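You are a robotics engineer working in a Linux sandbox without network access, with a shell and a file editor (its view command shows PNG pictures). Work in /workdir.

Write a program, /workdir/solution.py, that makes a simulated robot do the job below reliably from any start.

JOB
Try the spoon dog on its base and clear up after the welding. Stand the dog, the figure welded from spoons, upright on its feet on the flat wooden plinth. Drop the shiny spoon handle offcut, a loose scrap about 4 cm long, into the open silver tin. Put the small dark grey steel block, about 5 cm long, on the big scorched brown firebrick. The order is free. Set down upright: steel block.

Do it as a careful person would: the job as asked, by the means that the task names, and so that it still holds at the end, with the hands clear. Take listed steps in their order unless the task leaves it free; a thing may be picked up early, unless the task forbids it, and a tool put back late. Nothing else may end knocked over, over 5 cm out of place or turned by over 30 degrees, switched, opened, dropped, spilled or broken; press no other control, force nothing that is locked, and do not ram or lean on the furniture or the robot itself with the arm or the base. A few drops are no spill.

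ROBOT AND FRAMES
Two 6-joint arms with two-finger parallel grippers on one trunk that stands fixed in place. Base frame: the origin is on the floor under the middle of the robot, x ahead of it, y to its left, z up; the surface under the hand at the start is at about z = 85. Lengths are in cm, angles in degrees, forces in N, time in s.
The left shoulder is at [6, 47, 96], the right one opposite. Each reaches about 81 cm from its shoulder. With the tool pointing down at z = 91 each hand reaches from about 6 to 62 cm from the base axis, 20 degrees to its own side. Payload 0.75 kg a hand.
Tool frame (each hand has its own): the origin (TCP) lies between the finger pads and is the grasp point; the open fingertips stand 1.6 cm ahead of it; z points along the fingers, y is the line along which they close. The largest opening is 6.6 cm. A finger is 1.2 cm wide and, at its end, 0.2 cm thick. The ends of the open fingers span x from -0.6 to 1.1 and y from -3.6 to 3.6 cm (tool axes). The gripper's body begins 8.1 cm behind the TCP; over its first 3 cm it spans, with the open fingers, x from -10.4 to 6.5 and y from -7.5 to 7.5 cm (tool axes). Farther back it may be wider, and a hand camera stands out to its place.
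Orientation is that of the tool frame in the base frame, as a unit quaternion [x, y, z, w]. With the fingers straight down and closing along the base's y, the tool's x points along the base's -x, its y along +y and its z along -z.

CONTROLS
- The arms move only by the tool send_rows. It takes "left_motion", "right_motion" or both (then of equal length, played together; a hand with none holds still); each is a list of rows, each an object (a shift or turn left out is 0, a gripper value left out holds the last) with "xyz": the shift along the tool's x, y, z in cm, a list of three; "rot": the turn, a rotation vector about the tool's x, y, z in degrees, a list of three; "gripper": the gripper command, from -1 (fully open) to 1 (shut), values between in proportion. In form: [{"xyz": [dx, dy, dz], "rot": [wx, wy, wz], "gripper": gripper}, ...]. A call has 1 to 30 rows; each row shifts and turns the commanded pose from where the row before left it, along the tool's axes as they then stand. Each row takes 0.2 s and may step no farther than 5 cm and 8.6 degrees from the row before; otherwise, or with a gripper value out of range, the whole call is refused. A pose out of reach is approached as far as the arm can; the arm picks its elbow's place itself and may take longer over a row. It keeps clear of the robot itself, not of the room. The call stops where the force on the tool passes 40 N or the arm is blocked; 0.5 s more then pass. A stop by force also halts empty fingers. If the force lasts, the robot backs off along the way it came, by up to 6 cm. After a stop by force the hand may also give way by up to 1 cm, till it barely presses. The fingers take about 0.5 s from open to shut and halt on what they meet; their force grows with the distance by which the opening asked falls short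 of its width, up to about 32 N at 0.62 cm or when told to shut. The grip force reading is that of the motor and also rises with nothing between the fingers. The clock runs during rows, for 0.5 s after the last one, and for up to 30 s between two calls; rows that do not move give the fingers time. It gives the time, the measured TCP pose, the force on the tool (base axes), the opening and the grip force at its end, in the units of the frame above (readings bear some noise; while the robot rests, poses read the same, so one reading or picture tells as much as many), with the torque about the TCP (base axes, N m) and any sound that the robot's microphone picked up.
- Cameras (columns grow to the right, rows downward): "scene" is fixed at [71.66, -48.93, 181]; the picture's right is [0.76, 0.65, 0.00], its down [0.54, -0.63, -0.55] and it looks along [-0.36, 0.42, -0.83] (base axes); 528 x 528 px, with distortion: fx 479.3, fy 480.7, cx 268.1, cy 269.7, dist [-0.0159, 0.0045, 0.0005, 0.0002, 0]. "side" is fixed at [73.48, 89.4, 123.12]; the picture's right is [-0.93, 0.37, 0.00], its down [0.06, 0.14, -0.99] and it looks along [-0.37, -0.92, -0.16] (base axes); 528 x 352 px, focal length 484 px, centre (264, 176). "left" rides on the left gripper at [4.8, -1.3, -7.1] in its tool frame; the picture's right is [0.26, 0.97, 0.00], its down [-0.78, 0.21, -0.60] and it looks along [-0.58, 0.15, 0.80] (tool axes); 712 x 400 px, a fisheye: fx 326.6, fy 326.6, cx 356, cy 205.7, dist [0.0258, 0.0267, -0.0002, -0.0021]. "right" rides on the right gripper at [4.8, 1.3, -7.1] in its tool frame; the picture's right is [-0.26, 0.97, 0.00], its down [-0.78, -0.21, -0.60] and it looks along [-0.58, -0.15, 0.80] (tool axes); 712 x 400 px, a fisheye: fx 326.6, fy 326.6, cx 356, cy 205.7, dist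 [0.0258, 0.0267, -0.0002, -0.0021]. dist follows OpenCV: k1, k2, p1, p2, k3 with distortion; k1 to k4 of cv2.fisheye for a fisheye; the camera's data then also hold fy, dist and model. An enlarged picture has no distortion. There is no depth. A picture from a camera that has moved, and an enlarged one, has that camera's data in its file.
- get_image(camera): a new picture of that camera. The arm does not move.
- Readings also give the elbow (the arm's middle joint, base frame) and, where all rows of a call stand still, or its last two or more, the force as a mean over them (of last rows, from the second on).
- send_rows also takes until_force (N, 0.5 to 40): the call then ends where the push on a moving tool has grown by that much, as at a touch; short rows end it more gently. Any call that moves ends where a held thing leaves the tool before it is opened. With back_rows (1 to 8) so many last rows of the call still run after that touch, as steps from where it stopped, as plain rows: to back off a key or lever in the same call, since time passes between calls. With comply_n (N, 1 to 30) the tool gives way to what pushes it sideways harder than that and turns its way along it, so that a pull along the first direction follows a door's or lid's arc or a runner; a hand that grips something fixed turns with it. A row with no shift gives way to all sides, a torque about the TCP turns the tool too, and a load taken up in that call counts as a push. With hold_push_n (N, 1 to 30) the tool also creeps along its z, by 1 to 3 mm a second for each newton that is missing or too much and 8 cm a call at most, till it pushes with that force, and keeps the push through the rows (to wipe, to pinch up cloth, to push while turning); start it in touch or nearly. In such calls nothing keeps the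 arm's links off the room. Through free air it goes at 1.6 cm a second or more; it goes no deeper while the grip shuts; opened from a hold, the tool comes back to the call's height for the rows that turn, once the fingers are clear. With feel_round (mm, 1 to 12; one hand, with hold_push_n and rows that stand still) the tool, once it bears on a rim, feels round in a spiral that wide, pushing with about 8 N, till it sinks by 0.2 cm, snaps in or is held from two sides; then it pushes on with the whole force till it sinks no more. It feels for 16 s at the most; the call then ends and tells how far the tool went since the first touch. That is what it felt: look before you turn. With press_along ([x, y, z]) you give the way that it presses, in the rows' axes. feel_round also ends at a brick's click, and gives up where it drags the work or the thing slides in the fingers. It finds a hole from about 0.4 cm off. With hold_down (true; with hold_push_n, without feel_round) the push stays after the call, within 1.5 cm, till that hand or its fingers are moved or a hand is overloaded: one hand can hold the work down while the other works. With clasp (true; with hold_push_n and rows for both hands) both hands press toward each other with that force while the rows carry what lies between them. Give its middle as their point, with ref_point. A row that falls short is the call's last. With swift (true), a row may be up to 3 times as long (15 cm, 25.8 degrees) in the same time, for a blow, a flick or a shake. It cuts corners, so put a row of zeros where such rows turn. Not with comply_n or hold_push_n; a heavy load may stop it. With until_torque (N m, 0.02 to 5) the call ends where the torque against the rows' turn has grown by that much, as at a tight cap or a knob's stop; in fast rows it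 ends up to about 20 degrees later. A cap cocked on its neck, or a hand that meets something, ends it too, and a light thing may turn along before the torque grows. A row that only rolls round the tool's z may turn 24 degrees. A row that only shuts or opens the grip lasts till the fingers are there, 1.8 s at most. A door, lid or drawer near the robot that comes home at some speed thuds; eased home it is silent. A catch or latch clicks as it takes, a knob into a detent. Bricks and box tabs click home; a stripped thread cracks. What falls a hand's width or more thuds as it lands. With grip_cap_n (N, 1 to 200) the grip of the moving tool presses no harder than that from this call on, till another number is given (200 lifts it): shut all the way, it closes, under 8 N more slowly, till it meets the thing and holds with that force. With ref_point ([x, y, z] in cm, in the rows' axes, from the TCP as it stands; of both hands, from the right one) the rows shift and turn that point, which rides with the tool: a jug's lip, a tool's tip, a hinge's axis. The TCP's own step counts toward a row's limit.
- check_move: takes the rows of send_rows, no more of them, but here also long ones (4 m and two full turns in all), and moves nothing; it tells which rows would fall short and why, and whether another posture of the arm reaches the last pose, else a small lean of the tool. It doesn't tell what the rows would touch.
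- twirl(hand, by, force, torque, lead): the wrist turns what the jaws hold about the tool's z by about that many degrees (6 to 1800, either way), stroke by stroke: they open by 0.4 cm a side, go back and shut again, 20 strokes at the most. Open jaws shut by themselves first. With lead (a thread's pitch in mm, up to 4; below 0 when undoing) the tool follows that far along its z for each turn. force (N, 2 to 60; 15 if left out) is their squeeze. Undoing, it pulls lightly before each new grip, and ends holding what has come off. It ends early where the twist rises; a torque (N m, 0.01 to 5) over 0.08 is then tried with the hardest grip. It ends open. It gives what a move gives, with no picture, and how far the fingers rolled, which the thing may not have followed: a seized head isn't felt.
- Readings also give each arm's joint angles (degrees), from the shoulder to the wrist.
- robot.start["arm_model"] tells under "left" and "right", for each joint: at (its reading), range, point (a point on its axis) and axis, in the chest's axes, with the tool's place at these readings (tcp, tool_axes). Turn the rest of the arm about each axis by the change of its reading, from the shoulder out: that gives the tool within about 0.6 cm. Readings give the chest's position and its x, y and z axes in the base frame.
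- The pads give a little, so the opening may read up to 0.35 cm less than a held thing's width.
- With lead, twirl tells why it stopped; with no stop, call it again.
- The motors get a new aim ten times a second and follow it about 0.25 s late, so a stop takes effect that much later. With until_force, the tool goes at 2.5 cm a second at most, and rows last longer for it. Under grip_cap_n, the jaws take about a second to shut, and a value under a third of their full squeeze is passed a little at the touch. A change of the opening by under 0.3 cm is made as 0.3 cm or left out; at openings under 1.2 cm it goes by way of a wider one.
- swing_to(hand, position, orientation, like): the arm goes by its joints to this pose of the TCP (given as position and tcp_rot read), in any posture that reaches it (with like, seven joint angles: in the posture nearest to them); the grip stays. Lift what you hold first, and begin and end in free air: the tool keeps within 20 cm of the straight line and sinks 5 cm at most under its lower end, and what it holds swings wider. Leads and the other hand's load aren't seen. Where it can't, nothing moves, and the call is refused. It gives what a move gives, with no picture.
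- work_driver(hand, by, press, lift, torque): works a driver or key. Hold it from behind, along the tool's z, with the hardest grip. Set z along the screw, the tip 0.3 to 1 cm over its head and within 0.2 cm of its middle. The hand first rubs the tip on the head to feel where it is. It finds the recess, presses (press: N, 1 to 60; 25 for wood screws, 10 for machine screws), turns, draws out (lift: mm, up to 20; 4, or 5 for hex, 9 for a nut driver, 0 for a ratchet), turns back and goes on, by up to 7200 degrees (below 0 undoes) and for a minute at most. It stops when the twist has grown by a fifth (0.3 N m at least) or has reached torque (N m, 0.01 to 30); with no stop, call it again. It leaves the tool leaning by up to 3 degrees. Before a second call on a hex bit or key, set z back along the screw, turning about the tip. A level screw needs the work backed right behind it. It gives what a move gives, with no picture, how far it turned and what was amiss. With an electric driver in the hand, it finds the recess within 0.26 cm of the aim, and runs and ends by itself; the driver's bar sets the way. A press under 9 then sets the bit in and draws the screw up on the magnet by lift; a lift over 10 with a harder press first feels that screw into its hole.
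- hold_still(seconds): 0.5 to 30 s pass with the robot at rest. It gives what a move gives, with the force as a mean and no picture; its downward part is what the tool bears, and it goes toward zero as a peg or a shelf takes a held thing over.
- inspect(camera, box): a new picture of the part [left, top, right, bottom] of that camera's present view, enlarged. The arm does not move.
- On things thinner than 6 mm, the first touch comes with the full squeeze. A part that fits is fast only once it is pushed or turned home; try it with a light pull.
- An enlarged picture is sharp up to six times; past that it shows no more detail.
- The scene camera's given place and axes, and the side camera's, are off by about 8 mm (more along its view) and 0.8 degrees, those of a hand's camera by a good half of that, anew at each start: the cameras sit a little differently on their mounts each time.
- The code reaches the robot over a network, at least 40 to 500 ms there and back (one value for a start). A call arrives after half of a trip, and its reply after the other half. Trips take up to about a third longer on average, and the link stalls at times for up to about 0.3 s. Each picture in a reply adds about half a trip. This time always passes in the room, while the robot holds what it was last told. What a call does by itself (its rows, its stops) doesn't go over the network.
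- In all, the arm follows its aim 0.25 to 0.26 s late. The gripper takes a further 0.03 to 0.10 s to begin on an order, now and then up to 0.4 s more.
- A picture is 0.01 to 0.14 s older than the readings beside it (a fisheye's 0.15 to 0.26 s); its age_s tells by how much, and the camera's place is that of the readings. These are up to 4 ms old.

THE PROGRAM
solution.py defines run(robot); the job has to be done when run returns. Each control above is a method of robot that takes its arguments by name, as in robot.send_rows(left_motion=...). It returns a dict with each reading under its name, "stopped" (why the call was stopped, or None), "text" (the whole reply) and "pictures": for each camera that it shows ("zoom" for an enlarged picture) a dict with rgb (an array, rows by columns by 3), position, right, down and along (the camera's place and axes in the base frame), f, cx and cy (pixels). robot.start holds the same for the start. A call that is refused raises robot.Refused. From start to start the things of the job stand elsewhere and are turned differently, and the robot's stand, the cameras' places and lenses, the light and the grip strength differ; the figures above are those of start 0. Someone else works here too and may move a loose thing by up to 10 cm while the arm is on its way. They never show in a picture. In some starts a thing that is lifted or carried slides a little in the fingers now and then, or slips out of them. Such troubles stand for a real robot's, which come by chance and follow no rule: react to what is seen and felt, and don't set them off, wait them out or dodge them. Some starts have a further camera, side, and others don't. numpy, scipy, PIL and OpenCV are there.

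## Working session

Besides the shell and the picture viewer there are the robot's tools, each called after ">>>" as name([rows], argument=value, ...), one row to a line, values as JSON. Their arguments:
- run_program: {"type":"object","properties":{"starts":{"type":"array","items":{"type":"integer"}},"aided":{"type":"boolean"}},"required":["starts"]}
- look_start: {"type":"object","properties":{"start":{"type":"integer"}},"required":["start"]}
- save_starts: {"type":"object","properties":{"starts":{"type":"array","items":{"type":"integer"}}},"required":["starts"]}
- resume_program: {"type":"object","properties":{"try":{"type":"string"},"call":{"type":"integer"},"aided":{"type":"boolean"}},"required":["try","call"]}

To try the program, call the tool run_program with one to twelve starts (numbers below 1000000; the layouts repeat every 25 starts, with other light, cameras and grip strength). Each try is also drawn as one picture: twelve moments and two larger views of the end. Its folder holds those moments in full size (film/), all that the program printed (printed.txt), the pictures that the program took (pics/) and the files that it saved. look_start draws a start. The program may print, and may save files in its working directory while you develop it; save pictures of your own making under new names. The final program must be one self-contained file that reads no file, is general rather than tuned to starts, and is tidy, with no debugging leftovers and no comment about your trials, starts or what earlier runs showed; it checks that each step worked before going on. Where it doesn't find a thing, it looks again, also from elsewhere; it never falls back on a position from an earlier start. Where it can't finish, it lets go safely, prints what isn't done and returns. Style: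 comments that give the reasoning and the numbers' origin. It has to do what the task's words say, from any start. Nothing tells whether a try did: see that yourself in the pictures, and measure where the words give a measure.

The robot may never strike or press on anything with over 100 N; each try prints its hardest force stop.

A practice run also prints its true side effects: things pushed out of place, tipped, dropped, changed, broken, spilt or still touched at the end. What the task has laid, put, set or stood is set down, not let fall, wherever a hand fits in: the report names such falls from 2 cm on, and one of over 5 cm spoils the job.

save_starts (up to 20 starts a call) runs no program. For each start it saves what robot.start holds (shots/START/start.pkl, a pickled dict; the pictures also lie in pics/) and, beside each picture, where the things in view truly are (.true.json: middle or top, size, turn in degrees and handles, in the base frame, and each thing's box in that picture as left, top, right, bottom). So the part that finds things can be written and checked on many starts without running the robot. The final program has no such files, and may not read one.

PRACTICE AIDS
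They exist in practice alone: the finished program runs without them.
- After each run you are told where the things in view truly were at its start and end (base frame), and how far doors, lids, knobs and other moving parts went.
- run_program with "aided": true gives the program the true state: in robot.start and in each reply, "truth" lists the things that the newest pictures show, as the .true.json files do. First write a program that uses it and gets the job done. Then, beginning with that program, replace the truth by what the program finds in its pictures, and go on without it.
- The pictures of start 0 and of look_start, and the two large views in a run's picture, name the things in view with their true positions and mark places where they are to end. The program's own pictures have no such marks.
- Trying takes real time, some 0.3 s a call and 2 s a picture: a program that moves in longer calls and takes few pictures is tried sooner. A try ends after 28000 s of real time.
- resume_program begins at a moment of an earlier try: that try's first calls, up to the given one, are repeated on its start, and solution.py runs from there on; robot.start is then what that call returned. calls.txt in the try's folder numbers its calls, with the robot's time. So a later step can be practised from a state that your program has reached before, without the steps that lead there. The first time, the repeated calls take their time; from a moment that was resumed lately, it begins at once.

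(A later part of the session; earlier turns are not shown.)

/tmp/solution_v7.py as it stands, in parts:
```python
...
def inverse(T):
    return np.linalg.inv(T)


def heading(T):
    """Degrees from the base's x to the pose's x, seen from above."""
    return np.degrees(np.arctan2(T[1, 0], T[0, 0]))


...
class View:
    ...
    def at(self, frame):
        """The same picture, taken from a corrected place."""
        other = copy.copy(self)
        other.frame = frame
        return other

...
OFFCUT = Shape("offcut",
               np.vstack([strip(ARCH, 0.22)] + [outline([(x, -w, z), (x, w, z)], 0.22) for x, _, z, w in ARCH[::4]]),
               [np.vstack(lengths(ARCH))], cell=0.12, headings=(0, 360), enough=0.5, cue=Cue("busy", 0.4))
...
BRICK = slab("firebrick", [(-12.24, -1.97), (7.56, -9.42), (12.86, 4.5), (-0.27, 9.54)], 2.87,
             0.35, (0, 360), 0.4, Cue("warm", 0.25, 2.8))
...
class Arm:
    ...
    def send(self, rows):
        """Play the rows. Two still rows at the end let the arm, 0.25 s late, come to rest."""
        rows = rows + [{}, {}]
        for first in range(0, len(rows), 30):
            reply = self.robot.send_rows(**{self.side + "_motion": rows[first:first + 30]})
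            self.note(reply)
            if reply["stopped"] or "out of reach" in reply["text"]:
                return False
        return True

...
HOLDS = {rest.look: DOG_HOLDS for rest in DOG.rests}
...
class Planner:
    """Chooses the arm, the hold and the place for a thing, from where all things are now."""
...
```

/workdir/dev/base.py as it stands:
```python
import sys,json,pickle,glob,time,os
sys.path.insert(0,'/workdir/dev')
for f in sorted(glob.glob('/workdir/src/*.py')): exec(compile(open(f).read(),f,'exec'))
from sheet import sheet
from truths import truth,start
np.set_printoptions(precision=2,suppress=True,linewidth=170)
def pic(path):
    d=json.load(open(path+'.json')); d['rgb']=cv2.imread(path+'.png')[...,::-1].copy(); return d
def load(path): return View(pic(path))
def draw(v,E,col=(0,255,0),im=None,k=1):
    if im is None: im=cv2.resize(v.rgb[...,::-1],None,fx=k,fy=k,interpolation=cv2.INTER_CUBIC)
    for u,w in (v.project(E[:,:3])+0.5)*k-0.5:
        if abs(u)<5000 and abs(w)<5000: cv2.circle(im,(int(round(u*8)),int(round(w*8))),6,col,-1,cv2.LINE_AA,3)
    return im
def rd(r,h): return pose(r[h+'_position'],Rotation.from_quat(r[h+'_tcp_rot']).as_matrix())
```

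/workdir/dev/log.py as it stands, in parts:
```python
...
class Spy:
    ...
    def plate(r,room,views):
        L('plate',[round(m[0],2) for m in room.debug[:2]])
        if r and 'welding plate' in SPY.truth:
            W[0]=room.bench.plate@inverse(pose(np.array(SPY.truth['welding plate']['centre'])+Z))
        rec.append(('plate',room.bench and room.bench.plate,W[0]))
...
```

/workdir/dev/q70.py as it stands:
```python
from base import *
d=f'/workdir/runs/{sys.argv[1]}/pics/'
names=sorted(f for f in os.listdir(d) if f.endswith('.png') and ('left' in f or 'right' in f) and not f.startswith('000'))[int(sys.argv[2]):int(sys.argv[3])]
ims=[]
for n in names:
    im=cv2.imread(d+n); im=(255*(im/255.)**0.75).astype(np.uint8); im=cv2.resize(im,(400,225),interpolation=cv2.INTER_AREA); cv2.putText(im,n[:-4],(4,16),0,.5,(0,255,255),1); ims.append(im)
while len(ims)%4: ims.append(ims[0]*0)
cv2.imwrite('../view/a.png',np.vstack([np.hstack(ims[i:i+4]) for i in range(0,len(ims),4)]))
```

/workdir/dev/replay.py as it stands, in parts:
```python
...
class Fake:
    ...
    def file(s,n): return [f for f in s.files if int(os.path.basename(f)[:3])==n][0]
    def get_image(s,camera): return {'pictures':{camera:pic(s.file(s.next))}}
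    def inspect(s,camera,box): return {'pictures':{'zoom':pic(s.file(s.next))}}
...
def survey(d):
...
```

>>> run_program(starts=[1048,1049,1050,1051,1052,1053,1054,1055,1056,1057,1058,1059])

```text
start 1048: the program ran to its end; ended at 269 s after 104 calls; force stops 0; side effects: none; picture: runs/058_start1048/film.png
truly, at the start (base frame, cm): spoon dog middle [43.6, 7.8, 96.2], turned -152.0 degrees; wooden plinth middle [36.8, -15.6, 88.2], turned 10.0 degrees; spoon handle offcut middle [30.4, 29.5, 87.5], turned -112.0 degrees; quench tin middle [68.0, 6.3, 90.7], turned -155.0 degrees; steel block middle [25.9, 18.0, 88.2], turned -162.0 degrees; scorched firebrick middle [41.9, 26.8, 88.5], turned -90.0 degrees; lamp arm middle [51.0, -60.4, 120.1], turned to 0.0 degrees (shut 0.0, open 35.0); earth clamp lever middle [26.3, 40.0, 89.8], turned to -1.0 degrees (shut 0.0, open 22.0); lamp head middle [23.8, -46.7, 149.3], turned to 0.0 degrees (shut 0.0, open 60.0); earth clamp middle [26.3, 39.6, 86.2], turned -90.0 degrees; bent spoon leg middle [37.6, 49.5, 91.1], turned -110.0 degrees; lamp button middle [48.6, -61.2, 86.6], slid to -0.0 (shut 0.0, open 0.4); bent spoon leg middle [32.9, 56.7, 91.1], turned -80.0 degrees; welding plate middle [38.8, 4.7, 86.0], turned -90.0 degrees; pliers middle [49.8, 46.1, 85.8], turned 90.0 degrees
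truly, at the end (base frame, cm): spoon dog middle [37.5, -15.5, 98.7], turned -169.0 degrees; wooden plinth middle [36.8, -15.6, 88.2], turned 10.0 degrees; spoon handle offcut middle [67.8, 8.2, 85.9], turned 108.0 degrees; quench tin middle [68.0, 6.3, 90.7], turned -155.0 degrees; steel block middle [43.8, 27.5, 91.1], turned -135.0 degrees; scorched firebrick middle [41.9, 26.8, 88.5], turned -90.0 degrees; earth clamp lever middle [26.3, 40.0, 89.8], turned to -1.0 degrees (shut 0.0, open 22.0); bent spoon leg middle [32.9, 56.7, 91.1], turned -80.0 degrees; bent spoon leg middle [37.6, 49.5, 91.1], turned -110.0 degrees; earth clamp middle [26.3, 39.6, 86.2], turned -90.0 degrees; lamp arm middle [51.0, -60.4, 120.1], turned to 0.0 degrees (shut 0.0, open 35.0); lamp head middle [23.8, -46.7, 149.3], turned to 0.0 degrees (shut 0.0, open 60.0); pliers middle [49.8, 46.1, 85.8], turned 90.0 degrees; lamp button middle [48.6, -61.2, 86.6], slid to -0.0 (shut 0.0, open 0.4); teaspoon middle [39.9, 68.5, 85.4], turned -93.0 degrees; teaspoon middle [44.6, 68.0, 85.4], turned -86.0 degrees
truly, parts that move: lamp arm turns from 0 (shut) to 35 (open) degrees: 0 at the start, 0 to 0 on the way, 0 at the end; earth clamp lever turns from 0 (shut) to 22 (open) degrees: -1 at the start, -1 to -1 on the way, -1 at the end; lamp head turns from 0 (shut) to 60 (open) degrees: 0 at the start, 0 to 0 on the way, 0 at the end; lamp button slides from 0 (shut) to 4 (open) mm: -0 at the start, -0 to -0 on the way, -0 at the end; top bench drawer slides from 0 (shut) to 380 (open) mm: 0 at the start, 0 to 0 on the way, 0 at the end
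the steel block is not where it was
spoon dog to the plinth: done
steel block to the firebrick: done
offcut to the tin: done

start 1049: the program ran to its end; ended at 236 s after 92 calls; force stops 0; side effects: none; picture: runs/058_start1049/film.png
truly, at the start (base frame, cm): spoon dog middle [43.6, 2.8, 96.2], turned -152.0 degrees; wooden plinth middle [38.5, -19.1, 88.2], turned 176.0 degrees; spoon handle offcut middle [30.4, 24.5, 87.5], turned -112.0 degrees; quench tin middle [70.0, 10.8, 90.7], turned -154.0 degrees; steel block middle [25.7, 8.5, 88.2], turned -89.0 degrees; scorched firebrick middle [41.9, 21.8, 88.5], turned -90.0 degrees; lamp arm middle [51.0, -65.4, 120.1], turned to 0.0 degrees (shut 0.0, open 35.0); earth clamp lever middle [26.3, 35.0, 89.8], turned to -1.0 degrees (shut 0.0, open 22.0); earth clamp middle [26.3, 34.6, 86.2], turned -90.0 degrees; welding plate middle [38.8, -0.3, 86.0], turned -90.0 degrees; bent spoon leg middle [37.6, 44.5, 91.1], turned -110.0 degrees; bent spoon leg middle [32.9, 51.7, 91.1], turned -80.0 degrees; pliers middle [49.8, 41.1, 85.8], turned 90.0 degrees; broken firebrick middle [59.9, 36.0, 86.5], turned -90.0 degrees
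truly, at the end (base frame, cm): spoon dog middle [39.6, -17.1, 98.7], turned -171.0 degrees; wooden plinth middle [38.5, -19.1, 88.2], turned 176.0 degrees; spoon handle offcut middle [70.2, 11.2, 85.9], turned 77.0 degrees; quench tin middle [70.0, 10.7, 90.7], turned -154.0 degrees; steel block middle [43.9, 22.4, 91.1], turned -61.0 degrees; scorched firebrick middle [41.9, 21.8, 88.5], turned -90.0 degrees; bent spoon leg middle [32.9, 51.7, 91.1], turned -80.0 degrees; earth clamp lever middle [26.3, 35.0, 89.8], turned to -1.0 degrees (shut 0.0, open 22.0); bent spoon leg middle [37.6, 44.5, 91.1], turned -110.0 degrees; earth clamp middle [26.3, 34.6, 86.2], turned -90.0 degrees; lamp arm middle [51.0, -65.4, 120.1], turned to 0.0 degrees (shut 0.0, open 35.0); pliers middle [49.8, 41.1, 85.8], turned 90.0 degrees; lamp button middle [48.6, -66.2, 86.6], slid to -0.0 (shut 0.0, open 0.4)
truly, parts that move: lamp arm turns from 0 (shut) to 35 (open) degrees: 0 at the start, 0 to 0 on the way, 0 at the end; earth clamp lever turns from 0 (shut) to 22 (open) degrees: -1 at the start, -1 to -1 on the way, -1 at the end; spoon handle turns from 0 (shut) to 90 (open) degrees: 0 at the start, 0 to 0 on the way, 0 at the end; top bench drawer slides from 0 (shut) to 380 (open) mm: 0 at the start, 0 to 0 on the way, 0 at the end; lamp button slides from 0 (shut) to 4 (open) mm: -0 at the start, -0 to -0 on the way, -0 at the end; lamp head turns from 0 (shut) to 60 (open) degrees: 0 at the start, 0 to 0 on the way, 0 at the end; tape hook slides from 0 (shut) to 70 (open) mm: -0 at the start, -0 to -0 on the way, -0 at the end
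spoon dog to the plinth: done
steel block to the firebrick: done
offcut to the tin: done

start 1050: the program ran to its end; ended at 243 s after 97 calls; force stops 0; side effects: none; picture: runs/058_start1050/film.png
truly, at the start (base frame, cm): spoon dog middle [43.6, -12.2, 96.2], turned -152.0 degrees; wooden plinth middle [40.0, -33.6, 88.2], turned -172.0 degrees; spoon handle offcut middle [30.4, 9.5, 87.5], turned -112.0 degrees; quench tin middle [72.0, -18.6, 90.7], turned 3.0 degrees; steel block middle [25.6, -5.9, 88.2], turned -11.0 degrees; scorched firebrick middle [41.9, 6.8, 88.5], turned -90.0 degrees; bent spoon leg middle [32.9, 36.7, 91.1], turned -80.0 degrees; teaspoon middle [31.5, 51.0, 85.4], turned -90.0 degrees; welding plate middle [38.7, -15.3, 86.0], turned -90.0 degrees; teaspoon middle [39.9, 48.5, 85.4], turned -93.0 degrees; bent spoon leg middle [37.6, 29.5, 91.1], turned -110.0 degrees; teaspoon middle [44.7, 48.0, 85.4], turned -86.0 degrees; spoon handle middle [34.2, 62.5, 85.4], turned to 0.0 degrees (shut 0.0, open 90.0); spoon handle middle [39.2, 61.5, 85.4], turned to 0.0 degrees (shut 0.0, open 90.0); spoon handle middle [44.8, 61.5, 85.4], turned to 0.0 degrees (shut 0.0, open 90.0); earth clamp lever middle [26.3, 20.0, 89.8], turned to -1.0 degrees (shut 0.0, open 22.0)
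truly, at the end (base frame, cm): spoon dog middle [40.8, -33.3, 98.7], turned -171.0 degrees; wooden plinth middle [40.0, -33.6, 88.2], turned -172.0 degrees; spoon handle offcut middle [71.1, -22.1, 85.9], turned -10.0 degrees; quench tin middle [72.0, -18.6, 90.7], turned 3.0 degrees; steel block middle [43.7, 7.4, 91.1], turned 14.0 degrees; scorched firebrick middle [41.9, 6.8, 88.5], turned -90.0 degrees; bent spoon leg middle [32.9, 36.7, 91.1], turned -80.0 degrees; teaspoon middle [31.5, 51.0, 85.4], turned -90.0 degrees; teaspoon middle [39.9, 48.5, 85.4], turned -93.0 degrees; bent spoon leg middle [37.6, 29.5, 91.1], turned -110.0 degrees; spoon handle middle [34.2, 62.5, 85.4], turned to 0.0 degrees (shut 0.0, open 90.0); teaspoon middle [44.7, 48.0, 85.4], turned -86.0 degrees; earth clamp lever middle [26.3, 20.0, 89.8], turned to -1.0 degrees (shut 0.0, open 22.0); spoon handle middle [39.2, 61.5, 85.4], turned to 0.0 degrees (shut 0.0, open 90.0); earth clamp middle [26.3, 19.5, 86.2], turned -90.0 degrees; spoon handle middle [44.8, 61.5, 85.4], turned to 0.0 degrees (shut 0.0, open 90.0)
truly, parts that move: spoon handle turns from 0 (shut) to 90 (open) degrees: 0 at the start, 0 to 0 on the way, 0 at the end; spoon handle turns from 0 (shut) to 90 (open) degrees: 0 at the start, 0 to 0 on the way, 0 at the end; spoon handle turns from 0 (shut) to 90 (open) degrees: 0 at the start, 0 to 0 on the way, 0 at the end; earth clamp lever turns from 0 (shut) to 22 (open) degrees: -1 at the start, -1.1 to -1 on the way, -1 at the end; lamp head turns from 0 (shut) to 60 (open) degrees: 0 at the start, 0 to 0 on the way, 0 at the end; lamp arm turns from 0 (shut) to 35 (open) degrees: 0 at the start, 0 to 0 on the way, 0 at the end; top bench drawer slides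 from 0 (shut) to 380 (open) mm: 0 at the start, 0 to 0 on the way, 0 at the end; spoon handle turns from 0 (shut) to 90 (open) degrees: 0 at the start, 0 to 0 on the way, 0 at the end
spoon dog to the plinth: done
steel block to the firebrick: done
offcut to the tin: done

start 1051: the program ran to its end; ended at 281 s after 100 calls; force stops 0; side effects: none; picture: runs/058_start1051/film.png
truly, at the start (base frame, cm): spoon dog middle [48.6, 12.8, 96.2], turned -152.0 degrees; wooden plinth middle [43.1, -11.9, 88.2], turned 17.0 degrees; spoon handle offcut middle [35.4, 34.5, 87.5], turned -112.0 degrees; quench tin middle [72.6, 13.8, 90.7], turned -92.0 degrees; steel block middle [31.3, 9.8, 88.2], turned 129.0 degrees; scorched firebrick middle [46.9, 31.8, 88.5], turned -90.0 degrees; lamp arm middle [56.0, -55.4, 120.1], turned to 0.0 degrees (shut 0.0, open 35.0); earth clamp lever middle [31.3, 45.0, 89.8], turned to -1.0 degrees (shut 0.0, open 22.0); earth clamp middle [31.3, 44.6, 86.2], turned -90.0 degrees; lamp head middle [28.8, -41.7, 149.3], turned to 0.0 degrees (shut 0.0, open 60.0); bent spoon leg middle [42.6, 54.5, 91.1], turned -110.0 degrees; welding plate middle [43.8, 9.7, 86.0], turned -90.0 degrees; lamp button middle [53.6, -56.2, 86.6], slid to -0.0 (shut 0.0, open 0.4); bent spoon leg middle [37.9, 61.7, 91.1], turned -80.0 degrees; pliers middle [54.8, 51.1, 85.8], turned 90.0 degrees
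truly, at the end (base frame, cm): spoon dog middle [44.1, -11.4, 98.7], turned -162.0 degrees; wooden plinth middle [43.1, -11.9, 88.2], turned 17.0 degrees; spoon handle offcut middle [72.8, 16.2, 85.9], turned -165.0 degrees; quench tin middle [72.6, 13.8, 90.7], turned -92.0 degrees; steel block middle [46.6, 24.6, 91.1], turned 154.0 degrees; scorched firebrick middle [44.7, 24.1, 88.5], turned -87.0 degrees; earth clamp lever middle [31.3, 45.0, 89.8], turned to -1.0 degrees (shut 0.0, open 22.0); earth clamp middle [31.3, 44.6, 86.2], turned -90.0 degrees; bent spoon leg middle [42.6, 54.5, 91.1], turned -110.0 degrees; bent spoon leg middle [37.9, 61.7, 91.1], turned -80.0 degrees; lamp arm middle [56.0, -55.4, 120.1], turned to 0.0 degrees (shut 0.0, open 35.0); lamp head middle [28.8, -41.7, 149.3], turned to 0.0 degrees (shut 0.0, open 60.0); pliers middle [54.8, 51.1, 85.8], turned 90.0 degrees; lamp button middle [53.6, -56.2, 86.6], slid to -0.0 (shut 0.0, open 0.4); teaspoon middle [44.9, 73.5, 85.4], turned -93.0 degrees
truly, parts that move: lamp arm turns from 0 (shut) to 35 (open) degrees: 0 at the start, 0 to 0 on the way, 0 at the end; earth clamp lever turns from 0 (shut) to 22 (open) degrees: -1 at the start, -1 to -1 on the way, -1 at the end; lamp head turns from 0 (shut) to 60 (open) degrees: 0 at the start, 0 to 0 on the way, 0 at the end; lamp button slides from 0 (shut) to 4 (open) mm: -0 at the start, -0 to -0 on the way, -0 at the end; top bench drawer slides from 0 (shut) to 380 (open) mm: 0 at the start, 0 to 0 on the way, 0 at the end
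the firebrick is not where it was
spoon dog to the plinth: done
steel block to the firebrick: done
offcut to the tin: done

start 1052: the program ran to its end; ended at 283 s after 103 calls; force stops 0; side effects: none; picture: runs/058_start1052/film.png
truly, at the start (base frame, cm): spoon dog middle [43.6, 7.8, 96.2], turned -152.0 degrees; wooden plinth middle [34.4, -16.0, 88.2], turned 1.0 degrees; spoon handle offcut middle [30.4, 29.5, 87.5], turned -112.0 degrees; quench tin middle [66.0, 7.4, 90.7], turned -114.0 degrees; steel block middle [25.7, 12.4, 88.2], turned -164.0 degrees; scorched firebrick middle [41.9, 26.8, 88.5], turned -90.0 degrees; lamp arm middle [51.0, -60.4, 120.1], turned to 0.0 degrees (shut 0.0, open 35.0); earth clamp lever middle [26.3, 40.0, 89.8], turned to -1.0 degrees (shut 0.0, open 22.0); lamp head middle [23.8, -46.7, 149.3], turned to 0.0 degrees (shut 0.0, open 60.0); earth clamp middle [26.3, 39.6, 86.2], turned -90.0 degrees; bent spoon leg middle [37.6, 49.5, 91.1], turned -110.0 degrees; lamp button middle [48.6, -61.2, 86.6], slid to -0.0 (shut 0.0, open 0.4); bent spoon leg middle [32.9, 56.7, 91.1], turned -80.0 degrees; welding plate middle [38.8, 4.7, 86.0], turned -90.0 degrees; pliers middle [49.8, 46.1, 85.8], turned 90.0 degrees; broken firebrick middle [59.9, 41.0, 86.5], turned -90.0 degrees
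truly, at the end (base frame, cm): spoon dog middle [35.2, -13.8, 98.7], turned -165.0 degrees; wooden plinth middle [34.4, -16.0, 88.2], turned 1.0 degrees; spoon handle offcut middle [66.1, 7.3, 85.9], turned -87.0 degrees; quench tin middle [66.0, 7.4, 90.7], turned -114.0 degrees; steel block middle [42.2, 22.4, 91.1], turned -134.0 degrees; scorched firebrick middle [40.3, 21.8, 88.5], turned -89.0 degrees; earth clamp lever middle [26.3, 40.0, 89.8], turned to -1.0 degrees (shut 0.0, open 22.0); bent spoon leg middle [32.9, 56.7, 91.1], turned -80.0 degrees; bent spoon leg middle [37.6, 49.5, 91.1], turned -110.0 degrees; earth clamp middle [26.3, 39.6, 86.2], turned -90.0 degrees; lamp arm middle [51.0, -60.4, 120.1], turned to 0.0 degrees (shut 0.0, open 35.0); lamp head middle [23.8, -46.7, 149.3], turned to 0.0 degrees (shut 0.0, open 60.0); pliers middle [49.8, 46.1, 85.8], turned 90.0 degrees; teaspoon middle [31.5, 71.0, 85.4], turned -90.0 degrees; teaspoon middle [39.9, 68.5, 85.4], turned -93.0 degrees; lamp button middle [48.6, -61.2, 86.6], slid to -0.0 (shut 0.0, open 0.4)
truly, parts that move: lamp arm turns from 0 (shut) to 35 (open) degrees: 0 at the start, 0 to 0 on the way, 0 at the end; earth clamp lever turns from 0 (shut) to 22 (open) degrees: -1 at the start, -1 to -1 on the way, -1 at the end; lamp head turns from 0 (shut) to 60 (open) degrees: 0 at the start, 0 to 0 on the way, 0 at the end; lamp button slides from 0 (shut) to 4 (open) mm: -0 at the start, -0 to -0 on the way, -0 at the end; top bench drawer slides from 0 (shut) to 380 (open) mm: 0 at the start, 0 to 0 on the way, 0 at the end; tape hook slides from 0 (shut) to 70 (open) mm: -0 at the start, -0 to -0 on the way, -0 at the end
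the firebrick is not where it was
spoon dog to the plinth: done
steel block to the firebrick: done
offcut to the tin: done

start 1053: the program ran to its end; ended at 263 s after 97 calls; force stops 0; side effects: none; picture: runs/058_start1053/film.png
truly, at the start (base frame, cm): spoon dog middle [43.6, -12.2, 96.2], turned -152.0 degrees; wooden plinth middle [34.2, -37.9, 88.2], turned -6.0 degrees; spoon handle offcut middle [30.4, 9.5, 87.5], turned -112.0 degrees; quench tin middle [71.5, -13.1, 90.7], turned -126.0 degrees; steel block middle [26.4, -16.0, 88.2], turned 42.0 degrees; scorched firebrick middle [41.9, 6.8, 88.5], turned -90.0 degrees; bent spoon leg middle [32.9, 36.7, 91.1], turned -80.0 degrees; teaspoon middle [31.5, 51.0, 85.4], turned -90.0 degrees; teaspoon middle [39.9, 48.5, 85.4], turned -93.0 degrees; bent spoon leg middle [37.6, 29.5, 91.1], turned -110.0 degrees; teaspoon middle [44.6, 48.0, 85.4], turned -86.0 degrees; lamp arm middle [51.0, -80.4, 120.1], turned to 0.0 degrees (shut 0.0, open 35.0); spoon handle middle [34.1, 62.5, 85.4], turned to 0.0 degrees (shut 0.0, open 90.0); spoon handle middle [39.2, 61.5, 85.4], turned to 0.0 degrees (shut 0.0, open 90.0); lamp head middle [23.8, -66.7, 149.3], turned to 0.0 degrees (shut 0.0, open 60.0); spoon handle middle [44.8, 61.5, 85.4], turned to 0.0 degrees (shut 0.0, open 90.0)
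truly, at the end (base frame, cm): spoon dog middle [35.3, -37.6, 98.7], turned 176.0 degrees; wooden plinth middle [34.2, -37.9, 88.2], turned -6.0 degrees; spoon handle offcut middle [70.1, -12.4, 85.9], turned 109.0 degrees; quench tin middle [71.5, -13.1, 90.7], turned -126.0 degrees; steel block middle [43.8, 7.6, 91.1], turned 89.0 degrees; scorched firebrick middle [41.9, 6.8, 88.5], turned -90.0 degrees; bent spoon leg middle [32.9, 36.7, 91.1], turned -80.0 degrees; teaspoon middle [31.5, 51.0, 85.4], turned -90.0 degrees; teaspoon middle [39.9, 48.5, 85.4], turned -93.0 degrees; spoon handle middle [34.1, 62.5, 85.4], turned to 0.0 degrees (shut 0.0, open 90.0); spoon handle middle [39.2, 61.5, 85.4], turned to 0.0 degrees (shut 0.0, open 90.0); bent spoon leg middle [37.6, 29.5, 91.1], turned -110.0 degrees; teaspoon middle [44.6, 48.0, 85.4], turned -86.0 degrees; spoon handle middle [44.8, 61.5, 85.4], turned to 0.0 degrees (shut 0.0, open 90.0); earth clamp lever middle [26.3, 20.0, 89.8], turned to -1.0 degrees (shut 0.0, open 22.0); tablespoon middle [34.0, 73.4, 85.5], turned -89.0 degrees
truly, parts that move: lamp arm turns from 0 (shut) to 35 (open) degrees: 0 at the start, 0 to 0 on the way, 0 at the end; spoon handle turns from 0 (shut) to 90 (open) degrees: 0 at the start, 0 to 0 on the way, 0 at the end; spoon handle turns from 0 (shut) to 90 (open) degrees: 0 at the start, 0 to 0 on the way, 0 at the end; lamp head turns from 0 (shut) to 60 (open) degrees: 0 at the start, 0 to 0 on the way, 0 at the end; spoon handle turns from 0 (shut) to 90 (open) degrees: 0 at the start, 0 to 0 on the way, 0 at the end; earth clamp lever turns from 0 (shut) to 22 (open) degrees: -1 at the start, -1 to -1 on the way, -1 at the end; spoon handle turns from 0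 (shut) to 90 (open) degrees: 0 at the start, 0 to 0 on the way, 0 at the end; tape hook slides from 0 (shut) to 70 (open) mm: -0 at the start, -0 to -0 on the way, -0 at the end
spoon dog to the plinth: done
steel block to the firebrick: done
offcut to the tin: done

start 1054: the program ran to its end; ended at 205 s after 89 calls; force stops 0; side effects: none; picture: runs/058_start1054/film.png
truly, at the start (base frame, cm): spoon dog middle [43.6, 12.8, 96.2], turned -152.0 degrees; wooden plinth middle [38.0, -7.9, 88.2], turned -176.0 degrees; spoon handle offcut middle [30.4, 34.5, 87.5], turned -112.0 degrees; quench tin middle [71.6, 14.7, 90.7], turned 132.0 degrees; steel block middle [27.5, 18.1, 88.2], turned -8.0 degrees; scorched firebrick middle [41.9, 31.8, 88.5], turned -90.0 degrees; lamp arm middle [51.0, -55.4, 120.1], turned to 0.0 degrees (shut 0.0, open 35.0); earth clamp lever middle [26.3, 45.0, 89.8], turned to -1.0 degrees (shut 0.0, open 22.0); earth clamp middle [26.3, 44.6, 86.2], turned -90.0 degrees; welding plate middle [38.8, 9.7, 86.0], turned -90.0 degrees; lamp button middle [48.6, -56.2, 86.6], slid to -0.0 (shut 0.0, open 0.4); bent spoon leg middle [37.6, 54.5, 91.1], turned -110.0 degrees; bent spoon leg middle [32.9, 61.7, 91.1], turned -80.0 degrees; pliers middle [49.8, 51.1, 85.8], turned 90.0 degrees; broken firebrick middle [59.9, 46.0, 86.5], turned -90.0 degrees
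truly, at the end (base frame, cm): spoon dog middle [38.6, -5.9, 98.7], turned -161.0 degrees; wooden plinth middle [38.0, -7.9, 88.2], turned -176.0 degrees; spoon handle offcut middle [70.7, 14.1, 85.9], turned -15.0 degrees; quench tin middle [71.6, 14.7, 90.7], turned 132.0 degrees; steel block middle [43.9, 32.4, 91.1], turned 30.0 degrees; scorched firebrick middle [41.9, 31.8, 88.5], turned -90.0 degrees; earth clamp lever middle [26.3, 45.0, 89.8], turned to -1.0 degrees (shut 0.0, open 22.0); bent spoon leg middle [37.6, 54.5, 91.1], turned -110.0 degrees; earth clamp middle [26.3, 44.6, 86.2], turned -90.0 degrees; bent spoon leg middle [32.9, 61.7, 91.1], turned -80.0 degrees; lamp arm middle [51.0, -55.4, 120.1], turned to 0.0 degrees (shut 0.0, open 35.0); pliers middle [49.8, 51.1, 85.8], turned 90.0 degrees; lamp button middle [48.6, -56.2, 86.6], slid to -0.0 (shut 0.0, open 0.4); broken firebrick middle [59.9, 46.0, 86.5], turned -90.0 degrees
truly, parts that move: lamp arm turns from 0 (shut) to 35 (open) degrees: 0 at the start, 0 to 0 on the way, 0 at the end; earth clamp lever turns from 0 (shut) to 22 (open) degrees: -1 at the start, -1 to -1 on the way, -1 at the end; lamp button slides from 0 (shut) to 4 (open) mm: -0 at the start, -0 to -0 on the way, -0 at the end; top bench drawer slides from 0 (shut) to 380 (open) mm: 0 at the start, 0 to 0 on the way, 0 at the end; lamp head turns from 0 (shut) to 60 (open) degrees: 0 at the start, 0 to 0 on the way, 0 at the end; tape hook slides from 0 (shut) to 70 (open) mm: -0 at the start, -0 to -0 on the way, -0 at the end
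spoon dog to the plinth: done
steel block to the firebrick: done
offcut to the tin: done

start 1055: the program ran to its end; ended at 231 s after 96 calls; force stops 0; side effects: none; picture: runs/058_start1055/film.png
truly, at the start (base frame, cm): spoon dog middle [43.6, 2.8, 96.2], turned -152.0 degrees; wooden plinth middle [39.5, -17.6, 88.2], turned 0.0 degrees; spoon handle offcut middle [30.4, 24.5, 87.5], turned -112.0 degrees; quench tin middle [69.3, 9.8, 90.7], turned -21.0 degrees; steel block middle [26.7, 6.3, 88.2], turned -174.0 degrees; scorched firebrick middle [41.9, 21.8, 88.5], turned -90.0 degrees; lamp arm middle [51.0, -65.4, 120.1], turned to 0.0 degrees (shut 0.0, open 35.0); earth clamp lever middle [26.3, 35.0, 89.8], turned to -1.0 degrees (shut 0.0, open 22.0); earth clamp middle [26.3, 34.6, 86.2], turned -90.0 degrees; welding plate middle [38.8, -0.3, 86.0], turned -90.0 degrees; bent spoon leg middle [37.6, 44.5, 91.1], turned -110.0 degrees; bent spoon leg middle [32.9, 51.7, 91.1], turned -80.0 degrees; pliers middle [49.8, 41.1, 85.8], turned 90.0 degrees; broken firebrick middle [59.9, 36.0, 86.5], turned -90.0 degrees
truly, at the end (base frame, cm): spoon dog middle [40.3, -15.8, 98.7], turned -165.0 degrees; wooden plinth middle [39.5, -17.6, 88.2], turned 0.0 degrees; spoon handle offcut middle [67.4, 12.8, 85.9], turned -147.0 degrees; quench tin middle [69.3, 9.8, 90.7], turned -21.0 degrees; steel block middle [44.0, 22.4, 91.1], turned -166.0 degrees; scorched firebrick middle [41.9, 21.8, 88.5], turned -90.0 degrees; earth clamp lever middle [26.3, 35.0, 89.8], turned to -1.0 degrees (shut 0.0, open 22.0); bent spoon leg middle [32.9, 51.7, 91.1], turned -80.0 degrees; bent spoon leg middle [37.6, 44.5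, 91.1], turned -110.0 degrees; earth clamp middle [26.3, 34.6, 86.2], turned -90.0 degrees; lamp arm middle [51.0, -65.4, 120.1], turned to 0.0 degrees (shut 0.0, open 35.0); pliers middle [49.8, 41.1, 85.8], turned 90.0 degrees; lamp button middle [48.6, -66.2, 86.6], slid to -0.0 (shut 0.0, open 0.4)
truly, parts that move: lamp arm turns from 0 (shut) to 35 (open) degrees: 0 at the start, 0 to 0 on the way, 0 at the end; earth clamp lever turns from 0 (shut) to 22 (open) degrees: -1 at the start, -1 to -1 on the way, -1 at the end; spoon handle turns from 0 (shut) to 90 (open) degrees: 0 at the start, 0 to 0 on the way, 0 at the end; lamp button slides from 0 (shut) to 4 (open) mm: -0 at the start, -0 to -0 on the way, -0 at the end; top bench drawer slides from 0 (shut) to 380 (open) mm: 0 at the start, 0 to 0 on the way, 0 at the end; lamp head turns from 0 (shut) to 60 (open) degrees: 0 at the start, 0 to 0 on the way, 0 at the end; tape hook slides from 0 (shut) to 70 (open) mm: -0 at the start, -0 to -0 on the way, -0 at the end
the steel block is not where it was
spoon dog to the plinth: done
steel block to the firebrick: done
offcut to the tin: done

start 1056: the program ran to its end; ended at 286 s after 116 calls; force stops 0; side effects: none; picture: runs/058_start1056/film.png
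truly, at the start (base frame, cm): spoon dog middle [43.6, 7.8, 96.2], turned -152.0 degrees; wooden plinth middle [35.9, -16.3, 88.2], turned -11.0 degrees; spoon handle offcut middle [30.4, 29.5, 87.5], turned -112.0 degrees; quench tin middle [67.8, 14.3, 90.7], turned -61.0 degrees; steel block middle [25.9, 6.5, 88.2], turned -135.0 degrees; scorched firebrick middle [41.9, 26.8, 88.5], turned -90.0 degrees; lamp arm middle [51.0, -60.4, 120.1], turned to 0.0 degrees (shut 0.0, open 35.0); earth clamp lever middle [26.3, 40.0, 89.8], turned to -1.0 degrees (shut 0.0, open 22.0); earth clamp middle [26.3, 39.6, 86.2], turned -90.0 degrees; bent spoon leg middle [37.6, 49.5, 91.1], turned -110.0 degrees; bent spoon leg middle [32.9, 56.7, 91.1], turned -80.0 degrees; pliers middle [49.8, 46.1, 85.8], turned 90.0 degrees; lamp button middle [48.6, -61.2, 86.6], slid to -0.0 (shut 0.0, open 0.4); welding plate middle [38.8, 4.7, 86.0], turned -90.0 degrees; broken firebrick middle [59.9, 41.0, 86.5], turned -90.0 degrees
truly, at the end (base frame, cm): spoon dog middle [37.4, -14.6, 98.7], turned -175.0 degrees; wooden plinth middle [35.9, -16.3, 88.2], turned -11.0 degrees; spoon handle offcut middle [64.3, 14.8, 85.9], turned 79.0 degrees; quench tin middle [67.8, 14.4, 90.7], turned -61.0 degrees; steel block middle [43.8, 27.4, 91.1], turned -90.0 degrees; scorched firebrick middle [41.9, 26.8, 88.5], turned -90.0 degrees; earth clamp lever middle [26.3, 40.0, 89.8], turned to -1.0 degrees (shut 0.0, open 22.0); bent spoon leg middle [32.9, 56.7, 91.1], turned -80.0 degrees; bent spoon leg middle [37.6, 49.5, 91.1], turned -110.0 degrees; earth clamp middle [26.3, 39.6, 86.2], turned -90.0 degrees; lamp arm middle [51.0, -60.4, 120.1], turned to 0.0 degrees (shut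 0.0, open 35.0); teaspoon middle [39.9, 68.5, 85.4], turned -93.0 degrees; pliers middle [49.8, 46.1, 85.8], turned 90.0 degrees; teaspoon middle [44.6, 68.0, 85.4], turned -86.0 degrees; lamp button middle [48.6, -61.2, 86.6], slid to -0.0 (shut 0.0, open 0.4)
truly, parts that move: lamp arm turns from 0 (shut) to 35 (open) degrees: 0 at the start, 0 to 0 on the way, 0 at the end; earth clamp lever turns from 0 (shut) to 22 (open) degrees: -1 at the start, -1 to -1 on the way, -1 at the end; lamp button slides from 0 (shut) to 4 (open) mm: -0 at the start, -0 to -0 on the way, -0 at the end; lamp head turns from 0 (shut) to 60 (open) degrees: 0 at the start, 0 to 0 on the way, 0 at the end; top bench drawer slides from 0 (shut) to 380 (open) mm: 0 at the start, 0 to 0 on the way, 0 at the end; tape hook slides from 0 (shut) to 70 (open) mm: -0 at the start, -0 to -0 on the way, -0 at the end
the steel block is not where it should be
spoon dog to the plinth: done
steel block to the firebrick: done
offcut to the tin: done

start 1057: the program ran to its end; ended at 304 s after 117 calls; force stops 0; side effects: none; picture: runs/058_start1057/film.png
truly, at the start (base frame, cm): spoon dog middle [48.6, 7.8, 96.2], turned -152.0 degrees; wooden plinth middle [47.0, -11.1, 88.2], turned -179.0 degrees; spoon handle offcut middle [35.4, 29.5, 87.5], turned -112.0 degrees; quench tin middle [69.9, 15.4, 90.7], turned 94.0 degrees; steel block middle [30.5, 5.1, 88.2], turned -173.0 degrees; scorched firebrick middle [46.9, 26.8, 88.5], turned -90.0 degrees; earth clamp lever middle [31.3, 40.0, 89.8], turned to -1.0 degrees (shut 0.0, open 22.0); lamp arm middle [56.0, -60.4, 120.1], turned to 0.0 degrees (shut 0.0, open 35.0); earth clamp middle [31.3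, 39.6, 86.2], turned -90.0 degrees; lamp head middle [28.8, -46.7, 149.3], turned to 0.0 degrees (shut 0.0, open 60.0); bent spoon leg middle [42.6, 49.5, 91.1], turned -110.0 degrees; bent spoon leg middle [37.9, 56.7, 91.1], turned -80.0 degrees; welding plate middle [43.8, 4.7, 86.0], turned -90.0 degrees; lamp button middle [53.6, -61.2, 86.6], slid to -0.0 (shut 0.0, open 0.4); pliers middle [54.8, 46.1, 85.8], turned 90.0 degrees
truly, at the end (base frame, cm): spoon dog middle [48.0, -9.0, 98.7], turned -163.0 degrees; wooden plinth middle [47.0, -11.1, 88.2], turned -179.0 degrees; spoon handle offcut middle [66.2, 15.5, 85.9], turned 89.0 degrees; quench tin middle [69.9, 15.4, 90.7], turned 94.0 degrees; steel block middle [48.9, 27.6, 91.1], turned -137.0 degrees; scorched firebrick middle [46.9, 26.8, 88.5], turned -90.0 degrees; earth clamp lever middle [31.3, 40.0, 89.8], turned to -1.0 degrees (shut 0.0, open 22.0); earth clamp middle [31.3, 39.6, 86.2], turned -90.0 degrees; bent spoon leg middle [37.9, 56.7, 91.1], turned -80.0 degrees; bent spoon leg middle [42.6, 49.5, 91.1], turned -110.0 degrees; lamp arm middle [56.0, -60.4, 120.1], turned to 0.0 degrees (shut 0.0, open 35.0); lamp head middle [28.8, -46.7, 149.3], turned to 0.0 degrees (shut 0.0, open 60.0); teaspoon middle [36.5, 71.0, 85.4], turned -90.0 degrees; pliers middle [54.8, 46.1, 85.8], turned 90.0 degrees; teaspoon middle [44.9, 68.5, 85.4], turned -93.0 degrees; lamp button middle [53.6, -61.2, 86.6], slid to -0.0 (shut 0.0, open 0.4)
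truly, parts that move: earth clamp lever turns from 0 (shut) to 22 (open) degrees: -1 at the start, -1 to -1 on the way, -1 at the end; lamp arm turns from 0 (shut) to 35 (open) degrees: 0 at the start, 0 to 0 on the way, 0 at the end; lamp head turns from 0 (shut) to 60 (open) degrees: 0 at the start, 0 to 0 on the way, 0 at the end; lamp button slides from 0 (shut) to 4 (open) mm: -0 at the start, -0 to -0 on the way, -0 at the end; top bench drawer slides from 0 (shut) to 380 (open) mm: 0 at the start, 0 to 0 on the way, 0 at the end; tape hook slides from 0 (shut) to 70 (open) mm: -0 at the start, -0 to -0 on the way, -0 at the end
the steel block is not where it should be
spoon dog to the plinth: done
steel block to the firebrick: done
offcut to the tin: done

start 1058: the program ran to its end; ended at 228 s after 94 calls; force stops 0; side effects: none; picture: runs/058_start1058/film.png
truly, at the start (base frame, cm): spoon dog middle [43.6, -2.2, 96.2], turned -152.0 degrees; wooden plinth middle [41.0, -22.6, 88.2], turned 178.0 degrees; spoon handle offcut middle [30.4, 19.5, 87.5], turned -112.0 degrees; quench tin middle [66.0, -6.9, 90.7], turned -19.0 degrees; steel block middle [25.6, 3.8, 88.2], turned 96.0 degrees; scorched firebrick middle [41.9, 16.8, 88.5], turned -90.0 degrees; earth clamp lever middle [26.3, 30.0, 89.8], turned to -1.0 degrees (shut 0.0, open 22.0); welding plate middle [38.8, -5.3, 86.0], turned -90.0 degrees; earth clamp middle [26.3, 29.6, 86.2], turned -90.0 degrees; bent spoon leg middle [37.6, 39.5, 91.1], turned -110.0 degrees; bent spoon leg middle [32.9, 46.7, 91.1], turned -80.0 degrees; pliers middle [49.8, 36.1, 85.8], turned 90.0 degrees
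truly, at the end (base frame, cm): spoon dog middle [40.5, -20.7, 98.7], turned -168.0 degrees; wooden plinth middle [41.0, -22.6, 88.2], turned 178.0 degrees; spoon handle offcut middle [30.4, 19.5, 87.5], turned -112.0 degrees; quench tin middle [66.0, -6.9, 90.7], turned -19.0 degrees; steel block middle [43.9, 17.5, 91.1], turned 89.0 degrees; scorched firebrick middle [41.9, 16.8, 88.5], turned -90.0 degrees; bent spoon leg middle [32.9, 46.7, 91.1], turned -80.0 degrees; bent spoon leg middle [37.6, 39.5, 91.1], turned -110.0 degrees; earth clamp lever middle [26.3, 30.0, 89.8], turned to -1.0 degrees (shut 0.0, open 22.0); teaspoon middle [31.5, 61.0, 85.4], turned -90.0 degrees; earth clamp middle [26.3, 29.6, 86.2], turned -90.0 degrees; teaspoon middle [39.9, 58.5, 85.4], turned -93.0 degrees; teaspoon middle [44.6, 58.0, 85.4], turned -86.0 degrees; lamp head middle [23.8, -56.7, 149.3], turned to 0.0 degrees (shut 0.0, open 60.0); lamp arm middle [51.0, -70.4, 120.1], turned to 0.0 degrees (shut 0.0, open 35.0); spoon handle middle [34.1, 72.5, 85.4], turned to 0.0 degrees (shut 0.0, open 90.0)
truly, parts that move: earth clamp lever turns from 0 (shut) to 22 (open) degrees: -1 at the start, -1 to -1 on the way, -1 at the end; spoon handle turns from 0 (shut) to 90 (open) degrees: 0 at the start, 0 to 0 on the way, 0 at the end; lamp arm turns from 0 (shut) to 35 (open) degrees: 0 at the start, 0 to 0 on the way, 0 at the end; lamp head turns from 0 (shut) to 60 (open) degrees: 0 at the start, 0 to 0 on the way, 0 at the end; spoon handle turns from 0 (shut) to 90 (open) degrees: 0 at the start, 0 to 0 on the way, 0 at the end; spoon handle turns from 0 (shut) to 90 (open) degrees: 0 at the start, 0 to 0 on the way, 0 at the end; top bench drawer slides from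 0 (shut) to 380 (open) mm: 0 at the start, 0 to 0 on the way, 0 at the end; lamp button slides from 0 (shut) to 4 (open) mm: -0 at the start, -0 to -0 on the way, -0 at the end
no hand can take the offcut to the tin
no hand can take the offcut to the tin
spoon dog to the plinth: done
steel block to the firebrick: done
offcut to the tin: NOT done

start 1059: the program ran to its end; ended at 237 s after 98 calls; force stops 0; side effects: none; picture: runs/058_start1059/film.png
truly, at the start (base frame, cm): spoon dog middle [43.6, 12.8, 96.2], turned -152.0 degrees; wooden plinth middle [39.5, -8.3, 88.2], turned 166.0 degrees; spoon handle offcut middle [30.4, 34.5, 87.5], turned -112.0 degrees; quench tin middle [66.8, 12.7, 90.7], turned -82.0 degrees; steel block middle [25.5, 25.9, 88.2], turned 27.0 degrees; scorched firebrick middle [41.9, 31.8, 88.5], turned -90.0 degrees; lamp arm middle [51.0, -55.4, 120.1], turned to 0.0 degrees (shut 0.0, open 35.0); earth clamp lever middle [26.3, 45.0, 89.8], turned to -1.0 degrees (shut 0.0, open 22.0); bent spoon leg middle [37.6, 54.5, 91.1], turned -110.0 degrees; earth clamp middle [26.3, 44.6, 86.2], turned -90.0 degrees; bent spoon leg middle [32.9, 61.7, 91.1], turned -80.0 degrees; lamp head middle [23.8, -41.7, 149.3], turned to 0.0 degrees (shut 0.0, open 60.0); pliers middle [49.8, 51.1, 85.8], turned 90.0 degrees; lamp button middle [48.6, -56.2, 86.6], slid to -0.0 (shut 0.0, open 0.4); broken firebrick middle [59.9, 46.0, 86.5], turned -90.0 degrees; welding plate middle [38.8, 9.7, 86.0], turned -90.0 degrees
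truly, at the end (base frame, cm): spoon dog middle [39.0, -4.9, 98.7], turned -165.0 degrees; wooden plinth middle [39.5, -8.3, 88.2], turned 166.0 degrees; spoon handle offcut middle [68.8, 13.7, 85.9], turned -39.0 degrees; quench tin middle [66.8, 12.7, 90.7], turned -82.0 degrees; steel block middle [41.5, 30.4, 91.1], turned 44.0 degrees; scorched firebrick middle [39.5, 29.9, 88.5], turned -90.0 degrees; earth clamp lever middle [26.3, 45.0, 89.8], turned to -1.0 degrees (shut 0.0, open 22.0); bent spoon leg middle [37.6, 54.5, 91.1], turned -110.0 degrees; earth clamp middle [26.3, 44.6, 86.2], turned -90.0 degrees; bent spoon leg middle [32.9, 61.7, 91.1], turned -80.0 degrees; lamp arm middle [51.0, -55.4, 120.1], turned to 0.0 degrees (shut 0.0, open 35.0); lamp head middle [23.8, -41.7, 149.3], turned to 0.0 degrees (shut 0.0, open 60.0); pliers middle [49.8, 51.1, 85.8], turned 90.0 degrees; lamp button middle [48.6, -56.2, 86.6], slid to -0.0 (shut 0.0, open 0.4); broken firebrick middle [59.9, 46.0, 86.5], turned -90.0 degrees
truly, parts that move: lamp arm turns from 0 (shut) to 35 (open) degrees: 0 at the start, 0 to 0 on the way, 0 at the end; earth clamp lever turns from 0 (shut) to 22 (open) degrees: -1 at the start, -1 to -1 on the way, -1 at the end; lamp head turns from 0 (shut) to 60 (open) degrees: 0 at the start, 0 to 0 on the way, 0 at the end; lamp button slides from 0 (shut) to 4 (open) mm: -0 at the start, -0 to -0 on the way, -0 at the end; top bench drawer slides from 0 (shut) to 380 (open) mm: 0 at the start, 0 to 0 on the way, 0 at the end
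the firebrick is not where it was
spoon dog to the plinth: done
steel block to the firebrick: done
offcut to the tin: done
```

```bash
cd /workdir; cd dev && cat > q71.py <<'EOF'
from replay import *
room,rest=survey('058_start1058')
for s,T in room.at.items(): print(s.name,T[:3,3],round(heading(T),1))
print([(round(v,2),T[:3,3],round(heading(T))) for v,T in room.debug[:4]])
print('plate',room.bench.plate[:3,3],heading(room.bench.plate), [a.foot for a in room.arms],[a.bias for a in room.arms])
print(rest)
P=Planner(room,OFFCUT); here=room.at[OFFCUT]
takes=P.takes(here,product(room.arms,HOLDS[OFFCUT])); print(len(takes),[(round(c,1),a.side) for c,a,h in takes[:10]])
print('rel offcut in brick',(inverse(room.at[BRICK])@here)[:3,3],heading(inverse(room.at[BRICK])@here))
EOF
python3 -u q71.py; paste -sd' ' ../runs/058_start1058/calls.txt | sed 's/send_rows/R/g; s/inspect/Z/g; s/get_image/I/g; s/ s / /g' | fold -w 200; python3 q70.py 058_start1058 0 24
```

```text
tin [66.08 -8.06 85.  ] 1.1
spoon dog [43.81 -3.41 87.  ] 28.3
plinth [ 41.17 -23.77  87.  ] 177.6
firebrick [42.   15.61 87.  ] 0.0
steel block [25.8   2.63 86.99] 5.3
offcut [52.21 22.12 87.  ] 0.1
[(np.float64(0.55), array([52.21, 22.12, 87.  ]), 0), (np.float64(0.54), array([30.66, 18.34, 87.01]), 68), (np.float64(0.45), array([30.23, 17.32, 86.99]), -111), (np.float64(0.4), array([30.8 , 18.79, 87.  ]), 71)]
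plate [38.84 -6.47 87.  ] -0.06275649801501641 [array([ 6.46, 45.65, 96.09]), array([  6.  , -48.01,  95.96])] [array([ 0.51,  0.33, -0.08,  0.81,  1.71, -2.28]), array([-0.72, -0.41,  0.08,  0.86, -0.62,  2.04])]
[(21, 'left'), (22, 'zoom'), (25, 'left'), (26, 'zoom'), (28, 'left'), (29, 'zoom'), (34, 'left'), (35, 'zoom'), (45, 'left'), (46, 'zoom'), (52, 'left'), (53, 'zoom'), (55, 'left'), (56, 'zoom'), (59, 'left'), (60, 'zoom'), (64, 'left'), (65, 'zoom'), (68, 'left'), (69, 'zoom'), (72, 'left'), (73, 'zoom'), (75, 'left'), (76, 'zoom'), (81, 'left'), (82, 'zoom'), (86, 'zoom'), (87, 'zoom'), (88, 'zoom'), (89, 'zoom'), (90, 'zoom'), (93, 'left'), (96, 'zoom'), (97, 'zoom'), (98, 'zoom'), (99, 'zoom'), (100, 'zoom'), (101, 'zoom'), (102, 'zoom'), (103, 'zoom'), (104, 'zoom'), (105, 'zoom'), (108, 'left'), (111, 'zoom'), (112, 'zoom'), (113, 'zoom'), (114, 'zoom'), (115, 'zoom')]
0 []
rel offcut in brick [10.21  6.51  0.  ] 0.1313180267049504
1 3.5 R 2 6.5 R 3 6.5 Z 4 6.7 Z 5 6.8 Z 6 6.9 Z 7 7.0 Z 8 18.6 R 9 18.6 I 10 23.0 R 11 27.2 R 12 27.3 I 13 58.9 R 14 66.3 R 15 69.5 R 16 69.5 I 17 69.9 Z 18 73.4 R 19 73.5 I 20 73.8 Z 21 76.8 R 22 76.
8 I 23 77.1 Z 24 78.7 R 25 84.2 R 26 84.3 I 27 84.7 Z 28 87.4 R 29 90.1 R 30 91.3 R 31 92.5 R 32 94.0 R 33 95.4 R 34 98.3 R 35 98.4 I 36 98.9 Z 37 101.9 R 38 109.2 R 39 110.0 R 40 110.0 I 41 110.2 Z 4
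2 113.9 R 43 114.0 I 44 114.1 Z 45 117.5 R 46 117.5 I 47 117.7 Z 48 120.2 R 49 124.8 R 50 124.9 I 51 125.1 Z 52 127.3 R 53 130.2 R 54 130.2 I 55 130.4 Z 56 137.2 R 57 137.3 I 58 137.4 Z 59 140.8 R 60 
140.9 I 61 141.0 Z 62 143.6 R 63 145.0 R 64 147.8 R 65 147.8 I 66 148.0 Z 67 159.3 R 68 160.5 R 69 160.5 Z 70 160.6 Z 71 160.7 Z 72 160.8 Z 73 161.0 Z 74 171.7 R 75 171.8 I 76 189.8 R 77 189.8 Z 78 19
0.0 Z 79 190.1 Z 80 190.2 Z 81 190.3 Z 82 197.9 Z 83 198.1 Z 84 198.2 Z 85 198.3 Z 86 198.4 Z 87 209.2 R 88 209.2 I 89 227.7 R 90 227.8 Z 91 227.9 Z 92 228.0 Z 93 228.2 Z 94 228.3 Z
```

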